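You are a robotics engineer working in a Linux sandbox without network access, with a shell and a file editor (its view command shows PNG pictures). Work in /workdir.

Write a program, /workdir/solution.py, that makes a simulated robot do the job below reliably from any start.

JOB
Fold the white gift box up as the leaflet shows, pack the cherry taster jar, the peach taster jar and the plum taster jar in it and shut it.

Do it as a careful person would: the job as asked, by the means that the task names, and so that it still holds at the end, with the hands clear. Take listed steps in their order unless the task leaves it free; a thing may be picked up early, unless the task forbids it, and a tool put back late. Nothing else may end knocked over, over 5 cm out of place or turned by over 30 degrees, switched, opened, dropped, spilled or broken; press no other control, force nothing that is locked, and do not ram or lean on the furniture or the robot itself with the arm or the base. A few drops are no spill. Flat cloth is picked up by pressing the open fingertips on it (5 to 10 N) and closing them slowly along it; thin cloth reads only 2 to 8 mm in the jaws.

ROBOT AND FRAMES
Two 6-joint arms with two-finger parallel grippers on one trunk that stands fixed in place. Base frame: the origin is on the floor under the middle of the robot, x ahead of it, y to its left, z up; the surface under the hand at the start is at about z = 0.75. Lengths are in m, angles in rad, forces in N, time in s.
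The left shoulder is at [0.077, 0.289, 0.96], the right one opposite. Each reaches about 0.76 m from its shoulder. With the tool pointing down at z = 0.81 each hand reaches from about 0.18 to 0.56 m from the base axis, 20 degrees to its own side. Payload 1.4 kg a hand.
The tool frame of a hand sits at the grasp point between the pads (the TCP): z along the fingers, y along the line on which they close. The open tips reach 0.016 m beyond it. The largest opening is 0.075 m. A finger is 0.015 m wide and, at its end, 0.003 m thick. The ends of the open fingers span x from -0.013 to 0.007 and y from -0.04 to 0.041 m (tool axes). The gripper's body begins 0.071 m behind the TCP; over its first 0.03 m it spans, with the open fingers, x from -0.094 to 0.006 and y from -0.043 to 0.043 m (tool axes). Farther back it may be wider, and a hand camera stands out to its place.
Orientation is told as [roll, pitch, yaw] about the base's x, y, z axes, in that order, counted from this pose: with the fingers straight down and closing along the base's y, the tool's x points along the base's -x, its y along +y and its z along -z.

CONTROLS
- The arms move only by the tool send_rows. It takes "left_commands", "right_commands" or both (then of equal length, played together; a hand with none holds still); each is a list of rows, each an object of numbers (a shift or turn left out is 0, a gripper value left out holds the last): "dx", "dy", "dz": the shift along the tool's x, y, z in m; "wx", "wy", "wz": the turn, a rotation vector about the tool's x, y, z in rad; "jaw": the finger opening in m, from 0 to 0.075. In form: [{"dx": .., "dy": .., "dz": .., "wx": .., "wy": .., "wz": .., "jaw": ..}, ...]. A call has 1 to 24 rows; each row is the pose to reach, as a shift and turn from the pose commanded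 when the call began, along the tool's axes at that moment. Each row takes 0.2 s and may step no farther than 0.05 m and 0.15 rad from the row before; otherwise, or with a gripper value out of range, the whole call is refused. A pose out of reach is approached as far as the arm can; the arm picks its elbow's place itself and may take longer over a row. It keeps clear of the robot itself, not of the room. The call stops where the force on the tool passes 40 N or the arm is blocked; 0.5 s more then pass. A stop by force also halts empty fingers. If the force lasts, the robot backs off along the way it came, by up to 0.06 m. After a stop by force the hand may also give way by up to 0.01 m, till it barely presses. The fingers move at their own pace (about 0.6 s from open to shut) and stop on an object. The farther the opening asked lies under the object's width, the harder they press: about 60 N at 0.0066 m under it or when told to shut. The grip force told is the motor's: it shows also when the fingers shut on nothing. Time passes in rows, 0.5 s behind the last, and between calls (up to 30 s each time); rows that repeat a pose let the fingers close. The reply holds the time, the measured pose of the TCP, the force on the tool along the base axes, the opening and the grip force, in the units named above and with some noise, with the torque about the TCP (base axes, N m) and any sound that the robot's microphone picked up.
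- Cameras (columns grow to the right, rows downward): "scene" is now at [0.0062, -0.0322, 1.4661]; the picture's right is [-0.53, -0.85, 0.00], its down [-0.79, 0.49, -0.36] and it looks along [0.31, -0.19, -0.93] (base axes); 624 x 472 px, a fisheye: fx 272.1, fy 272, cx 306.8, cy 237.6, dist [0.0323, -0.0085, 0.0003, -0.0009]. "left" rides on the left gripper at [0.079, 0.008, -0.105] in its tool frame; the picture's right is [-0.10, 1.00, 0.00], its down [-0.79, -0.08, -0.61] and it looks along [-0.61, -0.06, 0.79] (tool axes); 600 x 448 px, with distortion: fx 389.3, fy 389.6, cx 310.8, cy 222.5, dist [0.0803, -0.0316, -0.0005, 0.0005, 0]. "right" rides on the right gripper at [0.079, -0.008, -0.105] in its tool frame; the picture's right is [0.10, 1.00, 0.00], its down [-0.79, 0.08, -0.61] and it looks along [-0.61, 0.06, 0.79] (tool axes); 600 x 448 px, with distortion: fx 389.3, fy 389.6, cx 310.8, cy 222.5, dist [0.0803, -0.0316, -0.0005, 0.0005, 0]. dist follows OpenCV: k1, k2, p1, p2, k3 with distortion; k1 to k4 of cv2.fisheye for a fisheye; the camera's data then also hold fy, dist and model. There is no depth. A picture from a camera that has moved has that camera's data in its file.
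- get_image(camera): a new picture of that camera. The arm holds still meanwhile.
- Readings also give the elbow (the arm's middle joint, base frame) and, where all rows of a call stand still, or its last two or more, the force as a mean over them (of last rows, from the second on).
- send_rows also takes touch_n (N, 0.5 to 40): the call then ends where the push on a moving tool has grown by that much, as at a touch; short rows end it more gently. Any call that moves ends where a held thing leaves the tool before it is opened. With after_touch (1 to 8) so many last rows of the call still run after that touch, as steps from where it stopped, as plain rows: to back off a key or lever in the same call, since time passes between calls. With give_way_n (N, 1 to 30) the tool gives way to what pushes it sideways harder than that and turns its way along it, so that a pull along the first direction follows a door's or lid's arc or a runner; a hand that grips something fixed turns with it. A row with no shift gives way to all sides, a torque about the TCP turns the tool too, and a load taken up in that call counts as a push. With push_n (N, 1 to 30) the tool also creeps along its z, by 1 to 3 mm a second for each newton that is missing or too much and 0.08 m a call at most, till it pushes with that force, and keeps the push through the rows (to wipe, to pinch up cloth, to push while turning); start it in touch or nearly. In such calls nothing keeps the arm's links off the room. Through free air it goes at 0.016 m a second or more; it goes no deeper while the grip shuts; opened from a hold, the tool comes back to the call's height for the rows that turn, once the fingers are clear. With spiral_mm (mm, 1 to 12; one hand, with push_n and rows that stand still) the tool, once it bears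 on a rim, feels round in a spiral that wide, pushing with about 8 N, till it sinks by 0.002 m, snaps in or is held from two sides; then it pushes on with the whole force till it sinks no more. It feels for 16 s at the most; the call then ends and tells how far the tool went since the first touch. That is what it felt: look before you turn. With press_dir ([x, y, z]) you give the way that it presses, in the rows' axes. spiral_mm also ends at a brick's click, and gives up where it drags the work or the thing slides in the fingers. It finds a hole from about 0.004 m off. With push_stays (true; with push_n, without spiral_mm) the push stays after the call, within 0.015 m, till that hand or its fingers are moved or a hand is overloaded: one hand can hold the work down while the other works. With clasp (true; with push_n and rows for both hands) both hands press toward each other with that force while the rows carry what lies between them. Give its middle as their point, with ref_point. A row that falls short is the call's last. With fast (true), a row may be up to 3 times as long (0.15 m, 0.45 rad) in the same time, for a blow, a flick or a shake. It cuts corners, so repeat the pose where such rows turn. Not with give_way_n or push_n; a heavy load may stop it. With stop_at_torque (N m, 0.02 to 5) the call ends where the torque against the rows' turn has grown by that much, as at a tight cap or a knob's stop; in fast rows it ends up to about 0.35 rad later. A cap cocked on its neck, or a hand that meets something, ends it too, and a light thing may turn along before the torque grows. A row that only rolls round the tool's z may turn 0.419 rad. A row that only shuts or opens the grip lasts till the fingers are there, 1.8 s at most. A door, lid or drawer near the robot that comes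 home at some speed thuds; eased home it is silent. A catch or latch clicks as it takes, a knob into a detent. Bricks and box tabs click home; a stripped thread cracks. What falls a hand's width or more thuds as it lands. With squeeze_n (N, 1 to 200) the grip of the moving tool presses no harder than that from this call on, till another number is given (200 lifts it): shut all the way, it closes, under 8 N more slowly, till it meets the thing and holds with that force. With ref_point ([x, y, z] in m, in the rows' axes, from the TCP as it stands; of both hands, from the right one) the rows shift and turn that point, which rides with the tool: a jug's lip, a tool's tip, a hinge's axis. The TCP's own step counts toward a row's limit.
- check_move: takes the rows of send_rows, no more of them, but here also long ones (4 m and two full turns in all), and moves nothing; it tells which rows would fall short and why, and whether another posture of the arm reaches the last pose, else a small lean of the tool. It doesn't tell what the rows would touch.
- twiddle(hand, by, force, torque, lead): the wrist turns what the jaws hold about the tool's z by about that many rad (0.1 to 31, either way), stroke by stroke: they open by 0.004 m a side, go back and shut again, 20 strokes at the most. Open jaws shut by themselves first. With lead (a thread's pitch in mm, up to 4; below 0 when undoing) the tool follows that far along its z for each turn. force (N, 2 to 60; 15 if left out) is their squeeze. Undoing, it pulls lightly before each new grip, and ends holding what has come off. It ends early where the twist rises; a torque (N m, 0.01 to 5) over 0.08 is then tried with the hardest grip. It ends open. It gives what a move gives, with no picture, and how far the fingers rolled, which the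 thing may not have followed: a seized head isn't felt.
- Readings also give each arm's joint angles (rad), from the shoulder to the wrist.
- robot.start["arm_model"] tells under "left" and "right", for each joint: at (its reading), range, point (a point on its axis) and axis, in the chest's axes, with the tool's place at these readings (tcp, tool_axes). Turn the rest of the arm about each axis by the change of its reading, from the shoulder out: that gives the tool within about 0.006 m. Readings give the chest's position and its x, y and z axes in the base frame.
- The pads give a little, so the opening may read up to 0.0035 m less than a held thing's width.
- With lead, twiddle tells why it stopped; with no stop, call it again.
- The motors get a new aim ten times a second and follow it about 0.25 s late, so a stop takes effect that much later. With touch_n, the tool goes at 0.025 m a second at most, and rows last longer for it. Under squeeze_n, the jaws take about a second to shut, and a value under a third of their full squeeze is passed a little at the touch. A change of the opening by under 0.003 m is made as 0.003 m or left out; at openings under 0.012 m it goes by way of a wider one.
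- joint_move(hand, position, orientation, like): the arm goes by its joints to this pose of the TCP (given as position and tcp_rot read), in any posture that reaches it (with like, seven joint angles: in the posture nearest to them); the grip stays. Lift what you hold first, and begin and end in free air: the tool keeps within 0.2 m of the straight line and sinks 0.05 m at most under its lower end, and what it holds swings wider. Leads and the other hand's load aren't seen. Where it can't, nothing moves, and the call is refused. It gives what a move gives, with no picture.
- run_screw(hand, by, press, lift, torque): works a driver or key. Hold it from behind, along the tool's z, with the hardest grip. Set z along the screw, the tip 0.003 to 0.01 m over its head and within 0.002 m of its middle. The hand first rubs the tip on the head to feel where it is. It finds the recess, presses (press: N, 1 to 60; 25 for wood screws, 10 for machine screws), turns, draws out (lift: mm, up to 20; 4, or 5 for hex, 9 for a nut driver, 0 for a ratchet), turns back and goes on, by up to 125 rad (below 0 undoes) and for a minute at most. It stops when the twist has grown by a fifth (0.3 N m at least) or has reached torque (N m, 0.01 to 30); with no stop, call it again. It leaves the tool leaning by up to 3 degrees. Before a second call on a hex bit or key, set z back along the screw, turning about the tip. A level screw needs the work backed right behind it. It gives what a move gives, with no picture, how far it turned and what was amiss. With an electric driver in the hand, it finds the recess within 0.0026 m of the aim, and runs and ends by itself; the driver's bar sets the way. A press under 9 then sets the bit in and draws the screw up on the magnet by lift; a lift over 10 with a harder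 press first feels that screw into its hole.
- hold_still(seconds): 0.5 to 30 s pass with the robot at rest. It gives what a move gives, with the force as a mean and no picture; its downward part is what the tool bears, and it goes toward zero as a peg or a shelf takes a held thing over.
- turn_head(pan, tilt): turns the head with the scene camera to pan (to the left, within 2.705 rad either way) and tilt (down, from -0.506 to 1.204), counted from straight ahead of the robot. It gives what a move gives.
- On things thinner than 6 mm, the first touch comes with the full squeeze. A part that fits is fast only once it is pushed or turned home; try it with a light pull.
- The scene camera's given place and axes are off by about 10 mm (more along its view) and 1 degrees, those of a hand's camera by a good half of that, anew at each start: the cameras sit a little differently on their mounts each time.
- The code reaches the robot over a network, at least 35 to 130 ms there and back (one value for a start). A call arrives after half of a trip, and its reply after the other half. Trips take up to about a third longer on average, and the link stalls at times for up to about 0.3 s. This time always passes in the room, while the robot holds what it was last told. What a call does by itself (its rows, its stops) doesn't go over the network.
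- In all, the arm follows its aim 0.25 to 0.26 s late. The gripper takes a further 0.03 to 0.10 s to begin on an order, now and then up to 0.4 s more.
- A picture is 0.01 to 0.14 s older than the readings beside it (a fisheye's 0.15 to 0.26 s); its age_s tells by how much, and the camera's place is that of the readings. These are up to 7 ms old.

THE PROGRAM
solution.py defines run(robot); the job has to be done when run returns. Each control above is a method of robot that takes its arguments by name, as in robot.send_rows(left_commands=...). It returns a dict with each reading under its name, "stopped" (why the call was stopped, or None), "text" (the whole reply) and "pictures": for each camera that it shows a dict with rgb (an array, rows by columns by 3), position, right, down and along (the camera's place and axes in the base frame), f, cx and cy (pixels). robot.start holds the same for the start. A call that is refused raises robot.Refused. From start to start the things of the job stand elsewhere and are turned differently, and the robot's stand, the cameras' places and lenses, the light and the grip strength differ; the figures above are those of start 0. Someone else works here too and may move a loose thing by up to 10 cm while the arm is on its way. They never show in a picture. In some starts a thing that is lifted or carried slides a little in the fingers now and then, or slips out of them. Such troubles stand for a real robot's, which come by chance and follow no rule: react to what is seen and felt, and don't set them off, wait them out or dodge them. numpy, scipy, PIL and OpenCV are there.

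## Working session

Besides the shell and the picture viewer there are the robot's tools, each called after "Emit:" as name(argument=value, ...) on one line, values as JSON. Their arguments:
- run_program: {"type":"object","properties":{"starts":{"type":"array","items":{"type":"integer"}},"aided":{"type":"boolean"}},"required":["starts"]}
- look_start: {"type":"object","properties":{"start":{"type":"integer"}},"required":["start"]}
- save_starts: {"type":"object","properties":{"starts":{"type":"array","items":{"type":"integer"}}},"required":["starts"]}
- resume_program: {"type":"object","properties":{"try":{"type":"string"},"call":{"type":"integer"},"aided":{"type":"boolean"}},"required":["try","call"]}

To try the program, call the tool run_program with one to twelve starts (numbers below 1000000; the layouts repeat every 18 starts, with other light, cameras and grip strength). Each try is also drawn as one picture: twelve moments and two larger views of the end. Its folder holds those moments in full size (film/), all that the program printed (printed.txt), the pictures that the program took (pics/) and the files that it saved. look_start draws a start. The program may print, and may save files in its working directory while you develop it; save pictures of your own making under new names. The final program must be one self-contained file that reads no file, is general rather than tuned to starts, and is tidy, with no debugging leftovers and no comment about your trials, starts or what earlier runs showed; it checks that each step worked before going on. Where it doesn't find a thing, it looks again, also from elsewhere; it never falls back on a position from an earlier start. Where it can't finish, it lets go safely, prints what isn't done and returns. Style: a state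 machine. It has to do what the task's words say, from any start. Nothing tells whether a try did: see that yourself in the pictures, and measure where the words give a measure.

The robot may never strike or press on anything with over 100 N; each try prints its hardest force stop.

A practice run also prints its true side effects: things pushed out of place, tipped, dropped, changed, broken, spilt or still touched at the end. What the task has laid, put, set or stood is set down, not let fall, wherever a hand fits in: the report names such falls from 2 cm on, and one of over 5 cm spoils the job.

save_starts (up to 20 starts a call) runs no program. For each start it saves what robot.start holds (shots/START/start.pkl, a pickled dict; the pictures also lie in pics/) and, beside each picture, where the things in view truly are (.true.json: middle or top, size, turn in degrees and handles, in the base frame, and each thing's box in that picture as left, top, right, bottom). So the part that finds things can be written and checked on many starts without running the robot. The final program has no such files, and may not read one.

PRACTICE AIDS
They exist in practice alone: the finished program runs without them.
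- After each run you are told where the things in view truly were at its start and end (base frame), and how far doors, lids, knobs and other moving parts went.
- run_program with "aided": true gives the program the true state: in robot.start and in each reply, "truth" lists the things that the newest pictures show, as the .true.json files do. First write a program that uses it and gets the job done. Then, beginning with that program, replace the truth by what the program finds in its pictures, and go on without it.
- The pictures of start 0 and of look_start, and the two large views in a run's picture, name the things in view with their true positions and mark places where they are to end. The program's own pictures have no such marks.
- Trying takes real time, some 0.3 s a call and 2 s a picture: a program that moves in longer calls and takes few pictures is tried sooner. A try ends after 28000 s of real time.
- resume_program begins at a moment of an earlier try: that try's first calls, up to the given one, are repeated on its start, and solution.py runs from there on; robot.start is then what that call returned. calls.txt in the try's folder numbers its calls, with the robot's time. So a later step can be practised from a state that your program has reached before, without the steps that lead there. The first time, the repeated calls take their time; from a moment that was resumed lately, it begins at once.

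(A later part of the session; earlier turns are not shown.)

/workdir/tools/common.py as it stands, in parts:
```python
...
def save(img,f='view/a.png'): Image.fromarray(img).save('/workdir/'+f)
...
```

Emit:
run_program(starts=[182,183,184,185,186,187,188,189,190,191])

```text
start 182: the program ran to its end; ended at 1794 s after 771 calls; force stops 0; side effects: none; picture: runs/097_start182/film.png
truly, at the start (base frame, m): white gift box middle [0.389, 0.171, 0.751], turned -64.0 degrees; cherry taster jar middle [0.385, -0.25, 0.773], turned -68.0 degrees; white gift box inside top [0.393, 0.173, 0.753], turned -64.0 degrees; peach taster jar middle [0.459, -0.22, 0.773], turned -68.0 degrees; plum taster jar middle [0.533, -0.189, 0.773], turned -68.0 degrees; white gift box front wall middle [0.315, 0.136, 0.751], turned to 0.0 degrees (shut 90.0, open 0.0); white gift box left front ear middle [0.267, 0.238, 0.751], turned to -0.0 degrees (shut 90.0, open 0.0); white gift box right front ear middle [0.365, 0.035, 0.751], turned to -0.0 degrees (shut 90.0, open 0.0); white gift box left outer wall middle [0.335, 0.283, 0.751], turned to -0.0 degrees (shut 90.0, open 0.0); white gift box right outer wall middle [0.443, 0.06, 0.751], turned to -0.0 degrees (shut 90.0, open 0.0); white gift box back wall middle [0.463, 0.207, 0.751], turned to -0.0 degrees (shut 90.0, open 0.0); white gift box left wall top middle [0.32, 0.313, 0.751], turned to -0.0 degrees (shut 90.0, open 0.0); white gift box right wall top middle [0.458, 0.029, 0.751], turned to -0.0 degrees (shut 90.0, open 0.0); white gift box left back ear middle [0.412, 0.308, 0.751], turned to 0.0 degrees (shut 90.0, open 0.0); white gift box right back ear middle [0.51, 0.105,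 0.751], turned to 0.0 degrees (shut 90.0, open 0.0); white gift box left inner wall middle [0.306, 0.343, 0.751], turned to -0.0 degrees (shut 90.0, open 0.0)
truly, at the end (base frame, m): taster jar tray middle [0.459, -0.22, 0.755], turned -68.0 degrees; white gift box left wall top middle [0.407, 0.104, 0.812], turned to 94.7 degrees (shut 90.0, open 0.0); white gift box left front ear middle [0.378, 0.101, 0.781], turned to 89.4 degrees (shut 90.0, open 0.0); white gift box left outer wall middle [0.406, 0.107, 0.782], turned to 89.6 degrees (shut 90.0, open 0.0); white gift box left inner wall middle [0.407, 0.1, 0.782], turned to 84.6 degrees (shut 90.0, open 0.0); white gift box left lid wing middle [0.409, 0.096, 0.788], turned to 89.5 degrees (shut 90.0, open 0.0); white gift box right wall top middle [0.428, -0.075, 0.813], turned to 86.4 degrees (shut 90.0, open 0.0); white gift box right front ear middle [0.399, -0.078, 0.781], turned to 89.4 degrees (shut 90.0, open 0.0); white gift box right outer wall middle [0.428, -0.078, 0.782], turned to 89.6 degrees (shut 90.0, open 0.0); white gift box right inner wall middle [0.427, -0.071, 0.783], turned to 92.9 degrees (shut 90.0, open 0.0)
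truly, parts that move: white gift box front wall turns from 90 (shut) to 0 (open) degrees: 0 at the start, 0 to 155.9 on the way, 89.2 at the end; white gift box left front ear turns from 90 (shut) to 0 (open) degrees: -0 at the start, -60.6 to 166.9 on the way, 89.4 at the end; white gift box right front ear turns from 90 (shut) to 0 (open) degrees: -0 at the start, -60.6 to 168.1 on the way, 89.4 at the end; white gift box left outer wall turns from 90 (shut) to 0 (open) degrees: -0 at the start, -0 to 90.4 on the way, 89.6 at the end; white gift box right outer wall turns from 90 (shut) to 0 (open) degrees: -0 at the start, -0 to 90.4 on the way, 89.6 at the end; white gift box back wall turns from 90 (shut) to 0 (open) degrees: -0 at the start, -0 to 145.8 on the way, 91.2 at the end; white gift box left wall top turns from 90 (shut) to 0 (open) degrees: -0 at the start, -0 to 99.2 on the way, 94.7 at the end; white gift box right wall top turns from 90 (shut) to 0 (open) degrees: -0 at the start, -0 to 98.8 on the way, 86.4 at the end
The box is folded, packed and shut.

start 183: the program ran to its end; ended at 1654 s after 704 calls; force stops 0; side effects: none; picture: runs/097_start183/film.png
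truly, at the start (base frame, m): white gift box middle [0.393, 0.142, 0.751], turned -56.0 degrees; cherry taster jar middle [0.543, -0.19, 0.773], turned 86.0 degrees; white gift box inside top [0.396, 0.145, 0.753], turned -56.0 degrees; peach taster jar middle [0.463, -0.185, 0.773], turned 86.0 degrees; plum taster jar middle [0.383, -0.18, 0.773], turned 86.0 degrees; white gift box front wall middle [0.325, 0.097, 0.751], turned to 0.0 degrees (shut 90.0, open 0.0); white gift box left front ear middle [0.263, 0.19, 0.751], turned to -0.0 degrees (shut 90.0, open 0.0); white gift box left outer wall middle [0.324, 0.245, 0.751], turned to -0.0 degrees (shut 90.0, open 0.0); white gift box left wall top middle [0.305, 0.273, 0.751], turned to -0.0 degrees (shut 90.0, open 0.0); white gift box right front ear middle [0.389, 0.004, 0.751], turned to -0.0 degrees (shut 90.0, open 0.0); white gift box back wall middle [0.461, 0.188, 0.751], turned to -0.0 degrees (shut 90.0, open 0.0); white gift box left inner wall middle [0.286, 0.3, 0.751], turned to -0.0 degrees (shut 90.0, open 0.0); white gift box right outer wall middle [0.462, 0.04, 0.751], turned to -0.0 degrees (shut 90.0, open 0.0); white gift box left back ear middle [0.397, 0.281, 0.751], turned to 0.0 degrees (shut 90.0, open 0.0); white gift box right wall top middle [0.481, 0.012, 0.751], turned to -0.0 degrees (shut 90.0, open 0.0); white gift box right back ear middle [0.523, 0.094, 0.751], turned to 0.0 degrees (shut 90.0, open 0.0)
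truly, at the end (base frame, m): white gift box middle [0.408, 0.019, 0.751], turned -82.0 degrees; white gift box left wall top middle [0.396, 0.109, 0.812], turned to 94.4 degrees (shut 90.0, open 0.0); taster jar tray middle [0.463, -0.185, 0.755], turned 86.0 degrees; white gift box left front ear middle [0.367, 0.105, 0.781], turned to 89.4 degrees (shut 90.0, open 0.0); white gift box left outer wall middle [0.395, 0.112, 0.782], turned to 89.6 degrees (shut 90.0, open 0.0); white gift box left inner wall middle [0.396, 0.105, 0.782], turned to 84.9 degrees (shut 90.0, open 0.0); white gift box left lid wing middle [0.398, 0.101, 0.788], turned to 89.0 degrees (shut 90.0, open 0.0); white gift box right wall top middle [0.42, -0.07, 0.813], turned to 81.9 degrees (shut 90.0, open 0.0); white gift box right outer wall middle [0.42, -0.073, 0.782], turned to 89.6 degrees (shut 90.0, open 0.0)
truly, parts that move: white gift box front wall turns from 90 (shut) to 0 (open) degrees: 0 at the start, 0 to 156.1 on the way, 89.2 at the end; white gift box left front ear turns from 90 (shut) to 0 (open) degrees: -0 at the start, -60.7 to 168.1 on the way, 89.4 at the end; white gift box left outer wall turns from 90 (shut) to 0 (open) degrees: -0 at the start, -0 to 90.4 on the way, 89.6 at the end; white gift box left wall top turns from 90 (shut) to 0 (open) degrees: -0 at the start, -0 to 99.3 on the way, 94.4 at the end; white gift box right front ear turns from 90 (shut) to 0 (open) degrees: -0 at the start, -60.7 to 169.9 on the way, 89.4 at the end; white gift box back wall turns from 90 (shut) to 0 (open) degrees: -0 at the start, -0 to 145.7 on the way, 91.2 at the end; white gift box left inner wall turns from 90 (shut) to 0 (open) degrees: -0 at the start, -0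 to 109.8 on the way, 84.9 at the end; white gift box right outer wall turns from 90 (shut) to 0 (open) degrees: -0 at the start, -0 to 90.4 on the way, 89.6 at the end
The box is folded, packed and shut.

start 184: the program ran to its end; ended at 1535 s after 674 calls; force stops 0; side effects: none; picture: runs/097_start184/film.png
truly, at the start (base frame, m): white gift box middle [0.408, 0.2, 0.751], turned -83.0 degrees; cherry taster jar middle [0.442, -0.189, 0.773], turned 154.0 degrees; white gift box inside top [0.412, 0.201, 0.753], turned -83.0 degrees; peach taster jar middle [0.408, -0.261, 0.773], turned 154.0 degrees; plum taster jar middle [0.373, -0.333, 0.773], turned 154.0 degrees; white gift box right front ear middle [0.342, 0.079, 0.751], turned to -0.0 degrees (shut 90.0, open 0.0); white gift box front wall middle [0.327, 0.19, 0.751], turned to 0.0 degrees (shut 90.0, open 0.0); taster jar tray middle [0.408, -0.261, 0.755], turned 154.0 degrees; white gift box right outer wall middle [0.423, 0.077, 0.751], turned to -0.0 degrees (shut 90.0, open 0.0); white gift box right wall top middle [0.427, 0.044, 0.751], turned to -0.0 degrees (shut 90.0, open 0.0); white gift box right inner wall middle [0.431, 0.011, 0.751], turned to -0.0 degrees (shut 90.0, open 0.0); white gift box left front ear middle [0.314, 0.302, 0.751], turned to -0.0 degrees (shut 90.0, open 0.0); white gift box right back ear middle [0.502, 0.099, 0.751], turned to 0.0 degrees (shut 90.0, open 0.0); white gift box back wall middle [0.49, 0.21, 0.751], turned to -0.0 degrees (shut 90.0, open 0.0); white gift box left outer wall middle [0.393, 0.323, 0.751], turned to -0.0 degrees (shut 90.0, open 0.0); white gift box left wall top middle [0.389, 0.357, 0.751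], turned to -0.0 degrees (shut 90.0, open 0.0)
truly, at the end (base frame, m): white gift box middle [0.413, 0.01, 0.751], turned -83.0 degrees; taster jar tray middle [0.408, -0.261, 0.755], turned 154.0 degrees; white gift box left wall top middle [0.403, 0.099, 0.812], turned to 94.7 degrees (shut 90.0, open 0.0); white gift box left front ear middle [0.373, 0.096, 0.781], turned to 89.4 degrees (shut 90.0, open 0.0); white gift box left outer wall middle [0.402, 0.103, 0.782], turned to 89.6 degrees (shut 90.0, open 0.0); white gift box left inner wall middle [0.403, 0.095, 0.782], turned to 84.6 degrees (shut 90.0, open 0.0); white gift box left lid wing middle [0.405, 0.09, 0.788], turned to 94.5 degrees (shut 90.0, open 0.0); white gift box right wall top middle [0.423, -0.08, 0.813], turned to 85.4 degrees (shut 90.0, open 0.0); white gift box right outer wall middle [0.424, -0.083, 0.782], turned to 89.6 degrees (shut 90.0, open 0.0); white gift box right inner wall middle [0.423, -0.076, 0.783], turned to 93.9 degrees (shut 90.0, open 0.0)
truly, parts that move: white gift box right front ear turns from 90 (shut) to 0 (open) degrees: -0 at the start, -75.1 to 171.1 on the way, 89.5 at the end; white gift box front wall turns from 90 (shut) to 0 (open) degrees: 0 at the start, 0 to 160.1 on the way, 89.2 at the end; white gift box right outer wall turns from 90 (shut) to 0 (open) degrees: -0 at the start, -0 to 90.3 on the way, 89.6 at the end; white gift box right wall top turns from 90 (shut) to 0 (open) degrees: -0 at the start, -0 to 98.9 on the way, 85.4 at the end; white gift box right inner wall turns from 90 (shut) to 0 (open) degrees: -0 at the start, -0 to 110.5 on the way, 93.9 at the end; white gift box left front ear turns from 90 (shut) to 0 (open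) degrees: -0 at the start, -75.1 to 168.5 on the way, 89.4 at the end; white gift box right back ear turns from 90 (shut) to 0 (open) degrees: 0 at the start, -9 to 151.5 on the way, 89.4 at the end; white gift box back wall turns from 90 (shut) to 0 (open) degrees: -0 at the start, -0 to 146.3 on the way, 91.2 at the end
The box is folded, packed and shut.

start 185: the program ran to its end; ended at 1632 s after 700 calls; force stops 0; side effects: none; picture: runs/097_start185/film.png
truly, at the start (base frame, m): white gift box middle [0.33, 0.211, 0.751], turned -83.0 degrees; cherry taster jar middle [0.422, -0.318, 0.773], turned -15.0 degrees; white gift box inside top [0.334, 0.212, 0.753], turned -83.0 degrees; peach taster jar middle [0.443, -0.24, 0.773], turned -15.0 degrees; plum taster jar middle [0.464, -0.163, 0.773], turned -15.0 degrees; white gift box right outer wall middle [0.344, 0.088, 0.751], turned to -0.0 degrees (shut 90.0, open 0.0); white gift box right front ear middle [0.263, 0.091, 0.751], turned to -0.0 degrees (shut 90.0, open 0.0); white gift box front wall middle [0.249, 0.202, 0.751], turned to 0.0 degrees (shut 90.0, open 0.0); white gift box right wall top middle [0.348, 0.055, 0.751], turned to -0.0 degrees (shut 90.0, open 0.0); white gift box right back ear middle [0.423, 0.109, 0.751], turned to 0.0 degrees (shut 90.0, open 0.0); white gift box right inner wall middle [0.352, 0.022, 0.751], turned to -0.0 degrees (shut 90.0, open 0.0); white gift box back wall middle [0.412, 0.221, 0.751], turned to -0.0 degrees (shut 90.0, open 0.0); white gift box left front ear middle [0.238, 0.314, 0.751], turned to -0.0 degrees (shut 90.0, open 0.0); white gift box right lid wing middle [0.504, 0.126, 0.751], turned to 0.0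 degrees (shut 90.0, open 0.0); white gift box left outer wall middle [0.316, 0.335, 0.751], turned to -0.0 degrees (shut 90.0, open 0.0); white gift box lid middle [0.492, 0.23, 0.751], turned to -0.0 degrees (shut 90.0, open 0.0)
truly, at the end (base frame, m): white gift box middle [0.418, 0.022, 0.751], turned -82.0 degrees; taster jar tray middle [0.443, -0.24, 0.755], turned -15.0 degrees; white gift box left wall top middle [0.405, 0.111, 0.812], turned to 94.6 degrees (shut 90.0, open 0.0); white gift box left front ear middle [0.376, 0.107, 0.781], turned to 89.4 degrees (shut 90.0, open 0.0); white gift box left outer wall middle [0.404, 0.115, 0.782], turned to 89.6 degrees (shut 90.0, open 0.0); white gift box left inner wall middle [0.405, 0.108, 0.782], turned to 84.7 degrees (shut 90.0, open 0.0); white gift box left lid wing middle [0.407, 0.103, 0.788], turned to 90.4 degrees (shut 90.0, open 0.0); white gift box right wall top middle [0.431, -0.067, 0.813], turned to 83.0 degrees (shut 90.0, open 0.0); white gift box right front ear middle [0.402, -0.071, 0.781], turned to 89.4 degrees (shut 90.0, open 0.0); white gift box right outer wall middle [0.431, -0.07, 0.782], turned to 89.6 degrees (shut 90.0, open 0.0)
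truly, parts that move: white gift box right outer wall turns from 90 (shut) to 0 (open) degrees: -0 at the start, -0 to 90 on the way, 89.6 at the end; white gift box right front ear turns from 90 (shut) to 0 (open) degrees: -0 at the start, -72.4 to 171.9 on the way, 89.4 at the end; white gift box front wall turns from 90 (shut) to 0 (open) degrees: 0 at the start, 0 to 159.3 on the way, 89.2 at the end; white gift box right wall top turns from 90 (shut) to 0 (open) degrees: -0 at the start, -0 to 98.3 on the way, 83 at the end; white gift box right back ear turns from 90 (shut) to 0 (open) degrees: 0 at the start, -8.8 to 151 on the way, 89.5 at the end; white gift box right inner wall turns from 90 (shut) to 0 (open) degrees: -0 at the start, -0 to 110.3 on the way, 96.2 at the end; white gift box back wall turns from 90 (shut) to 0 (open) degrees: -0 at the start, -0 to 145.8 on the way, 91.2 at the end; white gift box left front ear turns from 90 (shut) to 0 (open) degrees: -0 at the start, -72.4 to 172 on the way, 89.4 at the end
The box is folded, packed and shut.

start 186: the program ran to its end; ended at 1524 s after 674 calls; force stops 0; side effects: none; picture: runs/097_start186/film.png
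truly, at the start (base frame, m): white gift box middle [0.406, 0.162, 0.751], turned -138.0 degrees; cherry taster jar middle [0.336, -0.274, 0.773], turned -104.0 degrees; white gift box inside top [0.408, 0.159, 0.753], turned -138.0 degrees; peach taster jar middle [0.414, -0.293, 0.773], turned -104.0 degrees; plum taster jar middle [0.491, -0.312, 0.773], turned -104.0 degrees; white gift box right wall top middle [0.288, 0.056, 0.751], turned to -0.0 degrees (shut 90.0, open 0.0); white gift box right inner wall middle [0.264, 0.034, 0.751], turned to -0.0 degrees (shut 90.0, open 0.0); white gift box right outer wall middle [0.314, 0.079, 0.751], turned to -0.0 degrees (shut 90.0, open 0.0); white gift box right front ear middle [0.268, 0.146, 0.751], turned to -0.0 degrees (shut 90.0, open 0.0); white gift box right back ear middle [0.376, 0.027, 0.751], turned to 0.0 degrees (shut 90.0, open 0.0); white gift box front wall middle [0.351, 0.223, 0.751], turned to 0.0 degrees (shut 90.0, open 0.0); white gift box back wall middle [0.461, 0.101, 0.751], turned to -0.0 degrees (shut 90.0, open 0.0); white gift box right lid wing middle [0.437, -0.029, 0.751], turned to 0.0 degrees (shut 90.0, open 0.0); white gift box lid middle [0.515, 0.041, 0.751], turned to -0.0 degrees (shut 90.0, open 0.0); taster jar tray middle [0.414, -0.293, 0.755], turned -104.0 degrees; white gift box left front ear middle [0.435, 0.297, 0.751], turned to -0.0 degrees (shut 90.0, open 0.0)
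truly, at the end (base frame, m): taster jar tray middle [0.414, -0.293, 0.755], turned -104.0 degrees; white gift box left wall top middle [0.358, 0.086, 0.812], turned to 92.6 degrees (shut 90.0, open 0.0); white gift box left outer wall middle [0.358, 0.09, 0.782], turned to 89.6 degrees (shut 90.0, open 0.0); white gift box left front ear middle [0.33, 0.08, 0.781], turned to 89.4 degrees (shut 90.0, open 0.0); white gift box right wall top middle [0.398, -0.09, 0.813], turned to 85.0 degrees (shut 90.0, open 0.0); white gift box left inner wall middle [0.359, 0.083, 0.783], turned to 86.7 degrees (shut 90.0, open 0.0); white gift box left lid wing middle [0.361, 0.079, 0.788], turned to 89.7 degrees (shut 90.0, open 0.0); white gift box right outer wall middle [0.399, -0.093, 0.782], turned to 89.6 degrees (shut 90.0, open 0.0); white gift box right inner wall middle [0.397, -0.086, 0.783], turned to 94.3 degrees (shut 90.0, open 0.0)
truly, parts that move: white gift box right wall top turns from 90 (shut) to 0 (open) degrees: -0 at the start, -0.1 to 98.9 on the way, 85 at the end; white gift box right inner wall turns from 90 (shut) to 0 (open) degrees: -0 at the start, -0.1 to 110.8 on the way, 94.3 at the end; white gift box right outer wall turns from 90 (shut) to 0 (open) degrees: -0 at the start, -0 to 90.4 on the way, 89.6 at the end; white gift box right front ear turns from 90 (shut) to 0 (open) degrees: -0 at the start, -75.2 to 172 on the way, 89.4 at the end; white gift box right back ear turns from 90 (shut) to 0 (open) degrees: 0 at the start, -20.7 to 157.4 on the way, 89.4 at the end; white gift box front wall turns from 90 (shut) to 0 (open) degrees: 0 at the start, 0 to 160.1 on the way, 89.2 at the end; white gift box back wall turns from 90 (shut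) to 0 (open) degrees: -0 at the start, -0 to 145.4 on the way, 91.2 at the end; white gift box right lid wing turns from 90 (shut) to 0 (open) degrees: 0 at the start, -0.4 to 156.7 on the way, 93.3 at the end
The box is folded, packed and shut.

start 187: the program ran to its end; ended at 1631 s after 711 calls; force stops 0; side effects: none; picture: runs/097_start187/film.png
truly, at the start (base frame, m): white gift box middle [0.417, 0.014, 0.751], turned -27.0 degrees; cherry taster jar middle [0.608, -0.286, 0.773], turned 62.0 degrees; white gift box inside top [0.419, 0.018, 0.753], turned -27.0 degrees; peach taster jar middle [0.537, -0.249, 0.773], turned 62.0 degrees; plum taster jar middle [0.466, -0.211, 0.773], turned 62.0 degrees; white gift box left wall top middle [0.277, 0.087, 0.751], turned to -0.0 degrees (shut 90.0, open 0.0); white gift box left outer wall middle [0.307, 0.071, 0.751], turned to -0.0 degrees (shut 90.0, open 0.0); white gift box left inner wall middle [0.248, 0.102, 0.751], turned to -0.0 degrees (shut 90.0, open 0.0); white gift box left front ear middle [0.28, -0.006, 0.751], turned to -0.0 degrees (shut 90.0, open 0.0); white gift box left back ear middle [0.354, 0.137, 0.751], turned to 0.0 degrees (shut 90.0, open 0.0); white gift box front wall middle [0.38, -0.058, 0.751], turned to 0.0 degrees (shut 90.0, open 0.0); white gift box back wall middle [0.455, 0.087, 0.751], turned to -0.0 degrees (shut 90.0, open 0.0); white gift box left lid wing middle [0.399, 0.207, 0.751], turned to 0.0 degrees (shut 90.0, open 0.0); white gift box lid middle [0.492, 0.159, 0.751], turned to -0.0 degrees (shut 90.0, open 0.0); white gift box right front ear middle [0.48, -0.109, 0.751], turned to -0.0 degrees (shut 90.0, open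 0.0); white gift box right outer wall middle [0.528, -0.042, 0.751], turned to -0.0 degrees (shut 90.0, open 0.0)
truly, at the end (base frame, m): white gift box middle [0.416, 0.008, 0.751], turned -84.0 degrees; white gift box left wall top middle [0.407, 0.098, 0.812], turned to 94.7 degrees (shut 90.0, open 0.0); white gift box left outer wall middle [0.407, 0.101, 0.782], turned to 89.6 degrees (shut 90.0, open 0.0); taster jar tray middle [0.537, -0.249, 0.755], turned 62.0 degrees; white gift box left lid wing middle [0.41, 0.089, 0.788], turned to 92.4 degrees (shut 90.0, open 0.0); white gift box right wall top middle [0.425, -0.082, 0.813], turned to 85.5 degrees (shut 90.0, open 0.0); white gift box right outer wall middle [0.425, -0.085, 0.782], turned to 89.6 degrees (shut 90.0, open 0.0); white gift box right inner wall middle [0.425, -0.078, 0.783], turned to 93.8 degrees (shut 90.0, open 0.0)
truly, parts that move: white gift box left wall top turns from 90 (shut) to 0 (open) degrees: -0 at the start, -0 to 99.3 on the way, 94.7 at the end; white gift box left outer wall turns from 90 (shut) to 0 (open) degrees: -0 at the start, -0 to 90.4 on the way, 89.6 at the end; white gift box left inner wall turns from 90 (shut) to 0 (open) degrees: -0 at the start, -0 to 110.3 on the way, 84.6 at the end; white gift box left front ear turns from 90 (shut) to 0 (open) degrees: -0 at the start, -73.2 to 172 on the way, 89.4 at the end; white gift box left back ear turns from 90 (shut) to 0 (open) degrees: 0 at the start, -23.1 to 156.9 on the way, 89.5 at the end; white gift box front wall turns from 90 (shut) to 0 (open) degrees: 0 at the start, -0.1 to 159.5 on the way, 89.2 at the end; white gift box back wall turns from 90 (shut) to 0 (open) degrees: -0 at the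 start, -0 to 146.2 on the way, 91.2 at the end; white gift box left lid wing turns from 90 (shut) to 0 (open) degrees: 0 at the start, -0.5 to 155.4 on the way, 92.4 at the end
The box is folded, packed and shut.

start 188: the program ran to its end; ended at 1687 s after 707 calls; force stops 0; side effects: none; picture: runs/097_start188/film.png
truly, at the start (base frame, m): white gift box middle [0.363, 0.217, 0.751], turned -66.0 degrees; cherry taster jar middle [0.473, -0.068, 0.773], turned -140.0 degrees; white gift box inside top [0.367, 0.218, 0.753], turned -66.0 degrees; peach taster jar middle [0.524, -0.129, 0.773], turned -140.0 degrees; plum taster jar middle [0.575, -0.191, 0.773], turned -140.0 degrees; white gift box front wall middle [0.288, 0.184, 0.751], turned to 0.0 degrees (shut 90.0, open 0.0); white gift box right front ear middle [0.335, 0.081, 0.751], turned to -0.0 degrees (shut 90.0, open 0.0); white gift box right outer wall middle [0.413, 0.103, 0.751], turned to -0.0 degrees (shut 90.0, open 0.0); white gift box back wall middle [0.438, 0.25, 0.751], turned to -0.0 degrees (shut 90.0, open 0.0); white gift box right wall top middle [0.427, 0.072, 0.751], turned to -0.0 degrees (shut 90.0, open 0.0); white gift box right back ear middle [0.482, 0.146, 0.751], turned to 0.0 degrees (shut 90.0, open 0.0); white gift box left front ear middle [0.244, 0.287, 0.751], turned to -0.0 degrees (shut 90.0, open 0.0); white gift box left outer wall middle [0.313, 0.33, 0.751], turned to -0.0 degrees (shut 90.0, open 0.0); white gift box right inner wall middle [0.44, 0.042, 0.751], turned to -0.0 degrees (shut 90.0, open 0.0); white gift box left back ear middle [0.391, 0.352, 0.751], turned to 0.0 degrees (shut 90.0, open 0.0); white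 gift box left wall top middle [0.299, 0.361, 0.751], turned to -0.0 degrees (shut 90.0, open 0.0)
truly, at the end (base frame, m): white gift box left wall top middle [0.342, 0.159, 0.812], turned to 94.6 degrees (shut 90.0, open 0.0); white gift box left outer wall middle [0.342, 0.162, 0.782], turned to 89.6 degrees (shut 90.0, open 0.0); white gift box left front ear middle [0.314, 0.152, 0.781], turned to 89.4 degrees (shut 90.0, open 0.0); white gift box left inner wall middle [0.343, 0.155, 0.782], turned to 84.7 degrees (shut 90.0, open 0.0); white gift box left lid wing middle [0.346, 0.15, 0.788], turned to 93.6 degrees (shut 90.0, open 0.0); gift box leaflet middle [0.565, 0.524, 0.883], turned -36.0 degrees; white gift box lid middle [0.362, 0.071, 0.81], turned to 91.4 degrees (shut 90.0, open 0.0); white gift box front wall middle [0.311, 0.06, 0.782], turned to 89.2 degrees (shut 90.0, open 0.0); white gift box tuck flap middle [0.314, 0.06, 0.781], turned to 88.2 degrees (shut 90.0, open 0.0); white gift box back wall middle [0.411, 0.081, 0.782], turned to 91.2 degrees (shut 90.0, open 0.0)
truly, parts that move: white gift box front wall turns from 90 (shut) to 0 (open) degrees: 0 at the start, 0 to 159.8 on the way, 89.2 at the end; white gift box right front ear turns from 90 (shut) to 0 (open) degrees: -0 at the start, -74.2 to 167.1 on the way, 89.4 at the end; white gift box right outer wall turns from 90 (shut) to 0 (open) degrees: -0 at the start, -0 to 90.4 on the way, 89.5 at the end; white gift box back wall turns from 90 (shut) to 0 (open) degrees: -0 at the start, -0 to 145.2 on the way, 91.2 at the end; white gift box right wall top turns from 90 (shut) to 0 (open) degrees: -0 at the start, -0 to 99.1 on the way, 87.6 at the end; white gift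 box right back ear turns from 90 (shut) to 0 (open) degrees: 0 at the start, -7.9 to 152.4 on the way, 89.4 at the end; white gift box left front ear turns from 90 (shut) to 0 (open) degrees: -0 at the start, -74.1 to 171.3 on the way, 89.4 at the end; white gift box left outer wall turns from 90 (shut) to 0 (open) degrees: -0 at the start, -0 to 90.2 on the way, 89.6 at the end
The box is folded, packed and shut.

start 189: the program ran to its end; ended at 1868 s after 786 calls; force stops 1, the hardest at 40 N; side effects: none; picture: runs/097_start189/film.png
truly, at the start (base frame, m): white gift box middle [0.397, 0.162, 0.751], turned -102.0 degrees; cherry taster jar middle [0.483, -0.069, 0.773], turned -125.0 degrees; white gift box inside top [0.401, 0.161, 0.753], turned -102.0 degrees; peach taster jar middle [0.549, -0.116, 0.773], turned -125.0 degrees; plum taster jar middle [0.614, -0.162, 0.773], turned -125.0 degrees; white gift box front wall middle [0.317, 0.179, 0.751], turned to 0.0 degrees (shut 90.0, open 0.0); white gift box right front ear middle [0.295, 0.069, 0.751], turned to -0.0 degrees (shut 90.0, open 0.0); white gift box right outer wall middle [0.371, 0.041, 0.751], turned to -0.0 degrees (shut 90.0, open 0.0); white gift box right wall top middle [0.364, 0.008, 0.751], turned to -0.0 degrees (shut 90.0, open 0.0); white gift box left front ear middle [0.341, 0.289, 0.751], turned to -0.0 degrees (shut 90.0, open 0.0); white gift box back wall middle [0.477, 0.145, 0.751], turned to -0.0 degrees (shut 90.0, open 0.0); white gift box right inner wall middle [0.358, -0.025, 0.751], turned to -0.0 degrees (shut 90.0, open 0.0); white gift box right back ear middle [0.453, 0.035, 0.751], turned to 0.0 degrees (shut 90.0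, open 0.0); white gift box left outer wall middle [0.422, 0.283, 0.751], turned to -0.0 degrees (shut 90.0, open 0.0); white gift box left wall top middle [0.429, 0.317, 0.751], turned to -0.0 degrees (shut 90.0, open 0.0); white gift box left back ear middle [0.499, 0.256, 0.751], turned to 0.0 degrees (shut 90.0, open 0.0)
truly, at the end (base frame, m): white gift box middle [0.411, 0.081, 0.751], turned -126.0 degrees; white gift box left wall top middle [0.463, 0.155, 0.813], turned to 86.5 degrees (shut 90.0, open 0.0); white gift box front wall middle [0.368, 0.112, 0.782], turned to 89.2 degrees (shut 90.0, open 0.0); white gift box tuck flap middle [0.371, 0.11, 0.781], turned to 88.1 degrees (shut 90.0, open 0.0); white gift box left outer wall middle [0.465, 0.157, 0.782], turned to 89.6 degrees (shut 90.0, open 0.0); white gift box left inner wall middle [0.461, 0.152, 0.783], turned to 92.8 degrees (shut 90.0, open 0.0); white gift box lid middle [0.411, 0.081, 0.81], turned to 91.5 degrees (shut 90.0, open 0.0); gift box leaflet middle [0.656, 0.421, 0.883], turned -41.0 degrees
truly, parts that move: white gift box front wall turns from 90 (shut) to 0 (open) degrees: 0 at the start, 0 to 158.6 on the way, 89.2 at the end; white gift box right front ear turns from 90 (shut) to 0 (open) degrees: -0 at the start, -70 to 165.7 on the way, 89.4 at the end; white gift box right outer wall turns from 90 (shut) to 0 (open) degrees: -0 at the start, -0 to 90 on the way, 89.6 at the end; white gift box right wall top turns from 90 (shut) to 0 (open) degrees: -0 at the start, -0.1 to 98.3 on the way, 92.5 at the end; white gift box left front ear turns from 90 (shut) to 0 (open) degrees: -0 at the start, -70 to 171.9 on the way, 89.4 at the end; white gift box back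 wall turns from 90 (shut) to 0 (open) degrees: -0 at the start, -0 to 145.1 on the way, 91.2 at the end; white gift box right inner wall turns from 90 (shut) to 0 (open) degrees: -0 at the start, -0 to 110.3 on the way, 86.8 at the end; white gift box right back ear turns from 90 (shut) to 0 (open) degrees: 0 at the start, -7.9 to 157.3 on the way, 89.5 at the end
fold: a move was stopped: stopped in row 6 (right hand): the force on the tool passed its limit at 40 N (the readings are from after the stop); the commanded pose is now the measured one
The box is folded, packed and shut.

start 190: the program ran to its end; ended at 1711 s after 738 calls; force stops 0; side effects: none; picture: runs/097_start190/film.png
truly, at the start (base frame, m): white gift box middle [0.359, 0.254, 0.751], turned -78.0 degrees; cherry taster jar middle [0.501, -0.021, 0.773], turned -172.0 degrees; white gift box inside top [0.363, 0.255, 0.753], turned -78.0 degrees; peach taster jar middle [0.513, -0.1, 0.773], turned -172.0 degrees; plum taster jar middle [0.525, -0.179, 0.773], turned -172.0 degrees; white gift box front wall middle [0.279, 0.237, 0.751], turned to 0.0 degrees (shut 90.0, open 0.0); white gift box back wall middle [0.439, 0.271, 0.751], turned to -0.0 degrees (shut 90.0, open 0.0); white gift box right outer wall middle [0.384, 0.133, 0.751], turned to -0.0 degrees (shut 90.0, open 0.0); white gift box right front ear middle [0.303, 0.128, 0.751], turned to -0.0 degrees (shut 90.0, open 0.0); white gift box right back ear middle [0.461, 0.161, 0.751], turned to 0.0 degrees (shut 90.0, open 0.0); white gift box right wall top middle [0.391, 0.1, 0.751], turned to -0.0 degrees (shut 90.0, open 0.0); white gift box left outer wall middle [0.333, 0.376, 0.751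], turned to -0.0 degrees (shut 90.0, open 0.0); white gift box left front ear middle [0.257, 0.348, 0.751], turned to -0.0 degrees (shut 90.0, open 0.0); white gift box left back ear middle [0.415, 0.381, 0.751], turned to 0.0 degrees (shut 90.0, open 0.0); white gift box right inner wall middle [0.398, 0.068, 0.751], turned to -0.0 degrees (shut 90.0, open 0.0); white gift box lid middle [0.518, 0.288, 0.751], turned to -0.0 degrees (shut 90.0, open 0.0)
truly, at the end (base frame, m): white gift box middle [0.409, 0.109, 0.751], turned -127.0 degrees; white gift box left front ear middle [0.44, 0.199, 0.781], turned to 89.4 degrees (shut 90.0, open 0.0); white gift box left wall top middle [0.463, 0.181, 0.813], turned to 86.2 degrees (shut 90.0, open 0.0); white gift box tuck flap middle [0.37, 0.139, 0.787], turned to 90.9 degrees (shut 90.0, open 0.0); white gift box front wall middle [0.367, 0.141, 0.782], turned to 89.1 degrees (shut 90.0, open 0.0); white gift box left lid wing middle [0.457, 0.172, 0.791], turned to 97.9 degrees (shut 90.0, open 0.0); white gift box left outer wall middle [0.465, 0.184, 0.782], turned to 89.6 degrees (shut 90.0, open 0.0); white gift box lid middle [0.409, 0.109, 0.813], turned to 88.6 degrees (shut 90.0, open 0.0); white gift box right wall top middle [0.354, 0.037, 0.812], turned to 94.7 degrees (shut 90.0, open 0.0)
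truly, parts that move: white gift box front wall turns from 90 (shut) to 0 (open) degrees: 0 at the start, 0 to 159.2 on the way, 89.1 at the end; white gift box back wall turns from 90 (shut) to 0 (open) degrees: -0 at the start, -0 to 145 on the way, 90.8 at the end; white gift box right outer wall turns from 90 (shut) to 0 (open) degrees: -0 at the start, -0 to 90.3 on the way, 89.6 at the end; white gift box right front ear turns from 90 (shut) to 0 (open) degrees: -0 at the start, -72.1 to 167.9 on the way, 89.4 at the end; white gift box right back ear turns from 90 (shut) to 0 (open) degrees: 0 at the start, -7.6 to 162.9 on the way, 89.4 at the end; white gift box right wall top turns from 90 (shut) to 0 (open) degrees: -0 at the start, -0 to 98.7 on the way, 94.7 at the end; white gift box left outer wall turns from 90 (shut) to 0 (open) degrees: -0 at the start, -0 to 90.1 on the way, 89.6 at the end; white gift box left front ear turns from 90 (shut) to 0 (open) degrees: -0 at the start, -72.1 to 170.7 on the way, 89.4 at the end
fold: no free way for the right arm
The box is folded, packed and shut.

start 191: the program ran to its end; ended at 1713 s after 704 calls; force stops 0; side effects: none; picture: runs/097_start191/film.png
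truly, at the start (base frame, m): white gift box middle [0.34, 0.17, 0.751], turned -64.0 degrees; cherry taster jar middle [0.503, -0.14, 0.773], turned 85.0 degrees; white gift box inside top [0.344, 0.171, 0.753], turned -64.0 degrees; peach taster jar middle [0.423, -0.134, 0.773], turned 85.0 degrees; plum taster jar middle [0.344, -0.127, 0.773], turned 85.0 degrees; white gift box back wall middle [0.414, 0.206, 0.751], turned to -0.0 degrees (shut 90.0, open 0.0); white gift box front wall middle [0.267, 0.134, 0.751], turned to 0.0 degrees (shut 90.0, open 0.0); white gift box right outer wall middle [0.395, 0.058, 0.751], turned to -0.0 degrees (shut 90.0, open 0.0); white gift box left outer wall middle [0.286, 0.281, 0.751], turned to -0.0 degrees (shut 90.0, open 0.0); white gift box right back ear middle [0.462, 0.104, 0.751], turned to 0.0 degrees (shut 90.0, open 0.0); white gift box left back ear middle [0.363, 0.306, 0.751], turned to 0.0 degrees (shut 90.0, open 0.0); white gift box right front ear middle [0.317, 0.033, 0.751], turned to -0.0 degrees (shut 90.0, open 0.0); white gift box left front ear middle [0.218, 0.235, 0.751], turned to -0.0 degrees (shut 90.0, open 0.0); white gift box lid middle [0.486, 0.241, 0.751], turned to -0.0 degrees (shut 90.0, open 0.0); taster jar tray middle [0.423, -0.134, 0.755], turned 85.0 degrees; white gift box right wall top middle [0.41, 0.028, 0.751], turned to -0.0 degrees (shut 90.0, open 0.0)
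truly, at the end (base frame, m): white gift box middle [0.36, 0.059, 0.751], turned -83.0 degrees; white gift box left wall top middle [0.349, 0.149, 0.812], turned to 94.6 degrees (shut 90.0, open 0.0); white gift box left front ear middle [0.32, 0.145, 0.781], turned to 89.4 degrees (shut 90.0, open 0.0); white gift box left outer wall middle [0.349, 0.152, 0.782], turned to 89.6 degrees (shut 90.0, open 0.0); white gift box left inner wall middle [0.35, 0.145, 0.782], turned to 84.7 degrees (shut 90.0, open 0.0); white gift box left lid wing middle [0.352, 0.141, 0.788], turned to 89.0 degrees (shut 90.0, open 0.0); taster jar tray middle [0.423, -0.134, 0.755], turned 85.0 degrees; white gift box lid middle [0.361, 0.059, 0.81], turned to 91.4 degrees (shut 90.0, open 0.0); white gift box front wall middle [0.309, 0.053, 0.782], turned to 89.2 degrees (shut 90.0, open 0.0); white gift box tuck flap middle [0.312, 0.053, 0.781], turned to 88.2 degrees (shut 90.0, open 0.0); white gift box back wall middle [0.411, 0.065, 0.782], turned to 91.2 degrees (shut 90.0, open 0.0)
truly, parts that move: white gift box back wall turns from 90 (shut) to 0 (open) degrees: -0 at the start, -0 to 145.5 on the way, 91.2 at the end; white gift box front wall turns from 90 (shut) to 0 (open) degrees: 0 at the start, 0 to 158.4 on the way, 89.2 at the end; white gift box right outer wall turns from 90 (shut) to 0 (open) degrees: -0 at the start, -0 to 90.4 on the way, 89.5 at the end; white gift box left outer wall turns from 90 (shut) to 0 (open) degrees: -0 at the start, -0 to 90.4 on the way, 89.6 at the end; white gift box right back ear turns from 90 (shut) to 0 (open) degrees: 0 at the start, -8.4 to 157.8 on the way, 89.4 at the end; white gift box left back ear turns from 90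 (shut) to 0 (open) degrees: 0 at the start, -21.1 to 159.2 on the way, 89.4 at the end; white gift box right front ear turns from 90 (shut) to 0 (open) degrees: -0 at the start, -68.9 to 168.2 on the way, 89.4 at the end; white gift box left front ear turns from 90 (shut) to 0 (open) degrees: -0 at the start, -68.9 to 169.2 on the way, 89.4 at the end
The box is folded, packed and shut.
```

```bash
cd /workdir && cat tools/ends.py && ls runs/097_start190 runs/097_start190/film | head -40 && python3 tools/ends.py 097 182 183 184 185 186 187 188 189 190 191
```

```text
# python3 tools/ends.py RUN START... : hand pictures before and after the shutting
import sys,glob,re,os,numpy as np,cv2
from PIL import Image
rows=[]
for s in sys.argv[2:]:
    fs=sorted(glob.glob(f'/workdir/runs/{sys.argv[1]}_start{s}/pics/*.png'),key=lambda g:int(re.findall(r'\d+',os.path.basename(g))[0]))
    hand=[f for f in fs if 'scene' not in f]
    back=int(os.environ.get('BACK',7))
    ims=[]
    for f in (hand[-back],hand[-2],hand[-1]):
        im=np.array(Image.open(f).convert('RGB'))[:380,50:550]
        im=cv2.resize(im,None,fx=0.8,fy=0.8,interpolation=cv2.INTER_AREA); cv2.putText(im,s+' '+os.path.basename(f),(3,14),0,0.5,(255,255,0),1); ims.append(im)
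    rows.append(np.hstack(ims))
Image.fromarray(np.vstack(rows)).save('/workdir/view/a.png')
runs/097_start190:
calls.txt
film
film.png
pics
printed.txt
solution.py

runs/097_start190/film:
00_0s.png
01_504s.png
02_763s.png
03_992s.png
04_1137s.png
05_1284s.png
06_1408s.png
07_1468s.png
08_1514s.png
09_1571s.png
10_1650s.png
11_1711s.png
```

View /workdir/view/a.png

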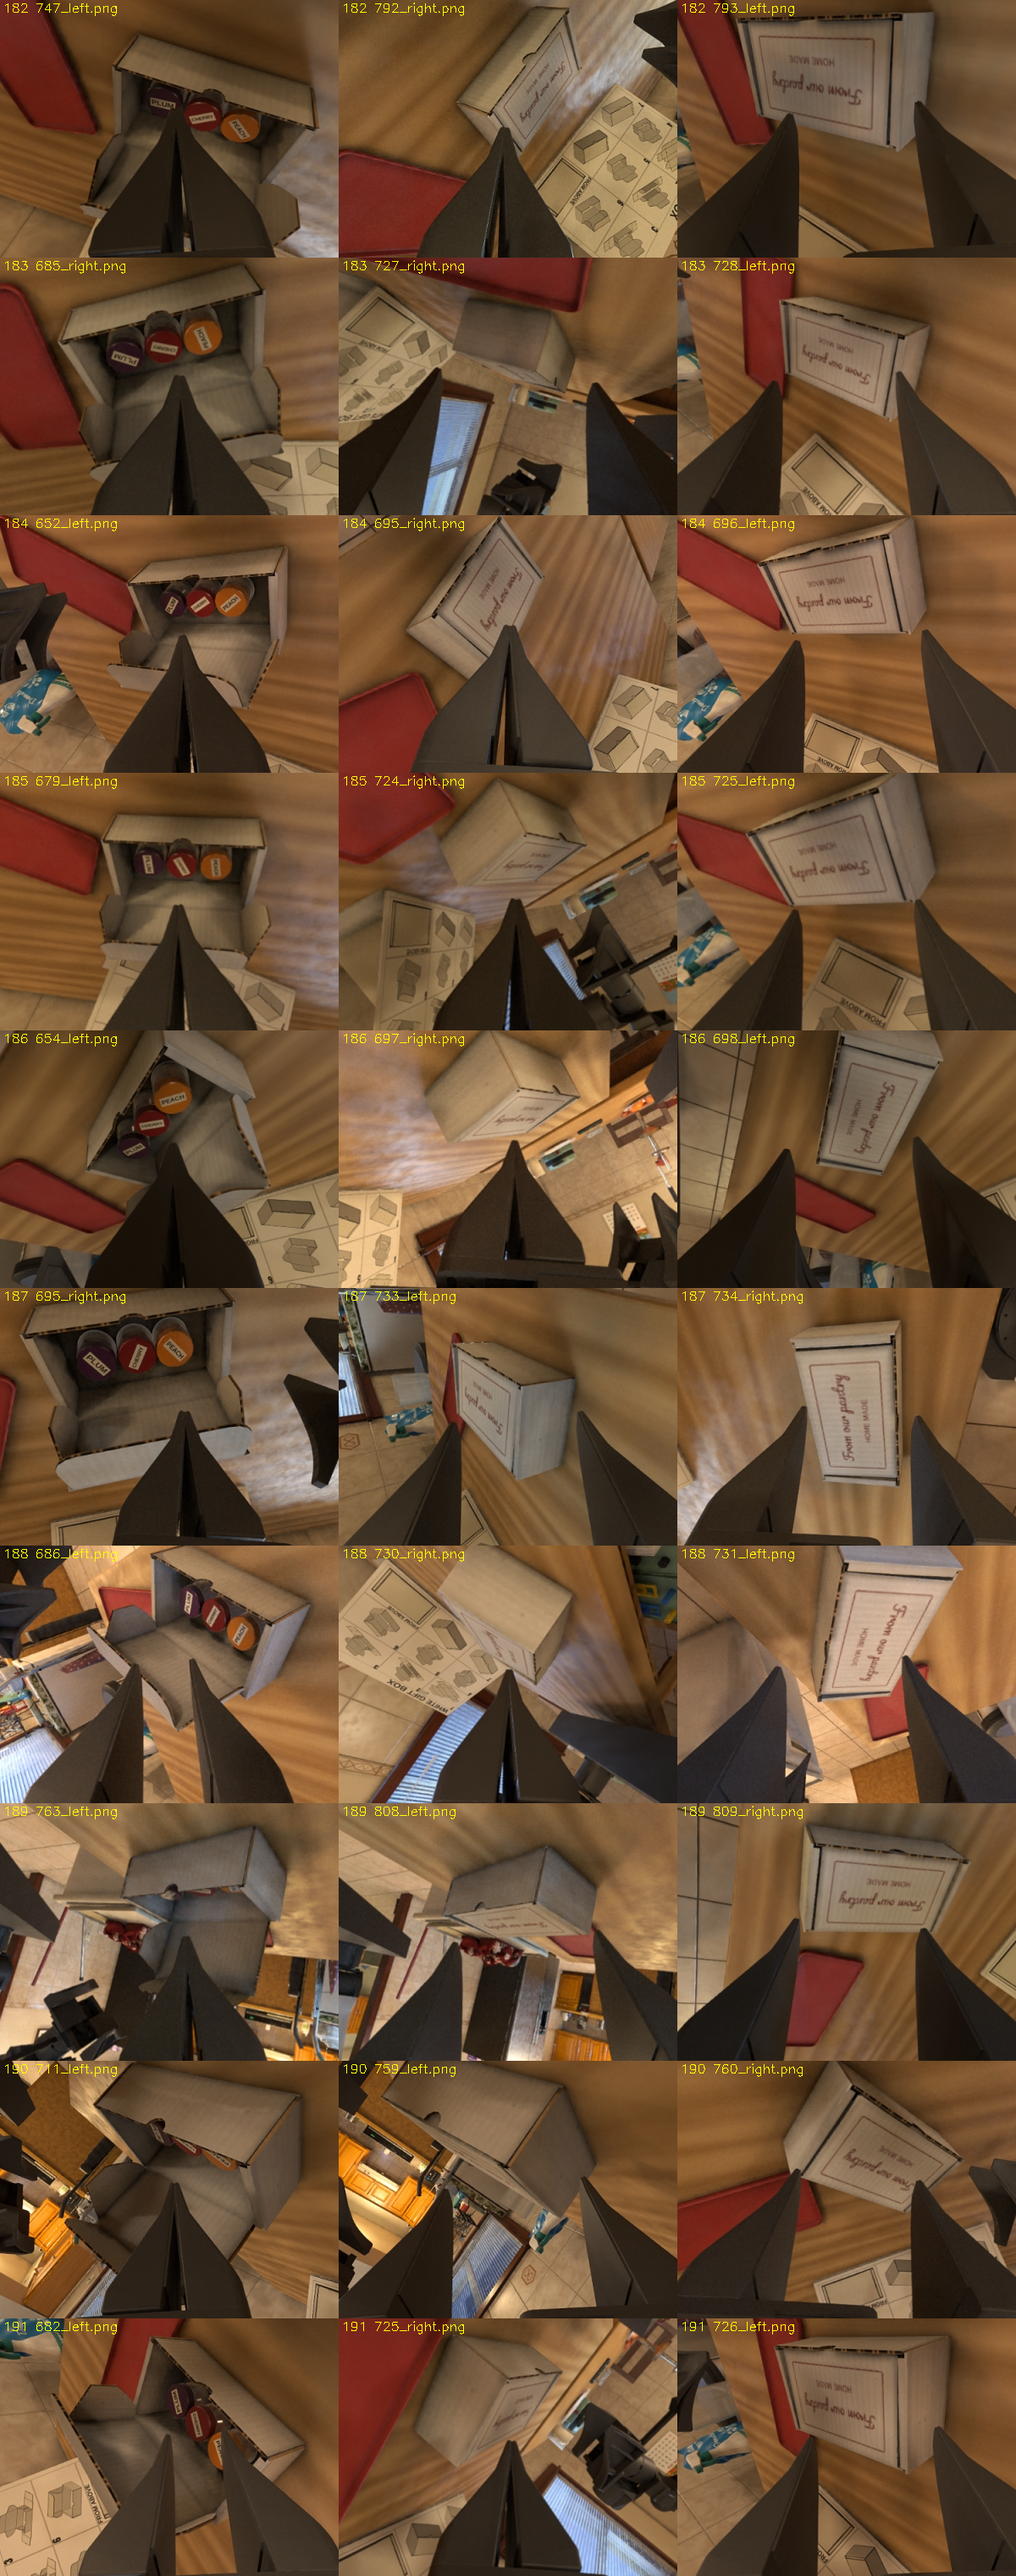

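```bash
cd /workdir && cat runs/097_start190/printed.txt; tail -60 runs/097_start190/calls.txt | cut -c1-150; python3 - <<'E'
from PIL import Image
import numpy as np
ims=[np.array(Image.open(f'/workdir/runs/097_start190/pics/{n}').convert('RGB')) for n in ('759_left.png','760_right.png')]
im=np.hstack(ims); im=(255*(im/255.)**0.7).astype('uint8')
Image.fromarray(im).save('/workdir/view/a.png')
E
ls runs/097_start190/pics | grep png | tail -20
```

```text
fold: no free way for the right arm
The box is folded, packed and shut.
679 1559.3 s send_rows
680 1560.5 s send_rows
681 1562.2 s send_rows
682 1562.3 s get_image
683 1567.8 s send_rows
684 1571.0 s send_rows
685 1571.0 s get_image
686 1571.1 s get_image
687 1571.2 s get_image
688 1604.7 s send_rows
689 1606.5 s send_rows
690 1606.5 s get_image
691 1606.6 s get_image
692 1607.8 s send_rows
693 1608.8 s send_rows
694 1609.7 s send_rows
695 1610.7 s send_rows
696 1613.8 s send_rows
697 1617.9 s send_rows
698 1619.2 s send_rows
699 1620.4 s send_rows
700 1621.9 s send_rows
701 1623.3 s send_rows
702 1624.6 s send_rows
703 1626.0 s send_rows
704 1634.5 s hold_still
705 1636.3 s send_rows
706 1637.4 s send_rows
707 1639.2 s send_rows
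708 1639.2 s get_image
709 1643.4 s send_rows
710 1650.0 s send_rows
711 1650.1 s get_image
712 1650.2 s get_image
713 1650.2 s get_image
714 1656.2 s send_rows
715 1659.2 s send_rows
716 1659.2 s get_image
717 1659.3 s get_image
718 1660.8 s send_rows
719 1662.2 s send_rows
720 1664.0 s send_rows
721 1665.8 s send_rows
722 1666.5 s send_rows
723 1668.3 s send_rows
724 1670.2 s send_rows
725 1672.0 s send_rows
726 1674.3 s send_rows
727 1675.7 s send_rows
728 1691.2 s hold_still
729 1693.1 s send_rows
730 1694.2 s send_rows
731 1694.3 s get_image
732 1698.7 s send_rows
733 1701.5 s send_rows
734 1701.5 s get_image
735 1701.6 s get_image
736 1701.7 s get_image
737 1707.3 s send_rows
738 1710.7 s send_rows
688_right.png
689_scene.png
691_left.png
692_scene.png
707_scene.png
710_right.png
711_left.png
712_scene.png
715_right.png
716_scene.png
733_scene.png
736_left.png
737_right.png
738_scene.png
741_right.png
742_scene.png
756_scene.png
759_left.png
760_right.png
761_scene.png
```

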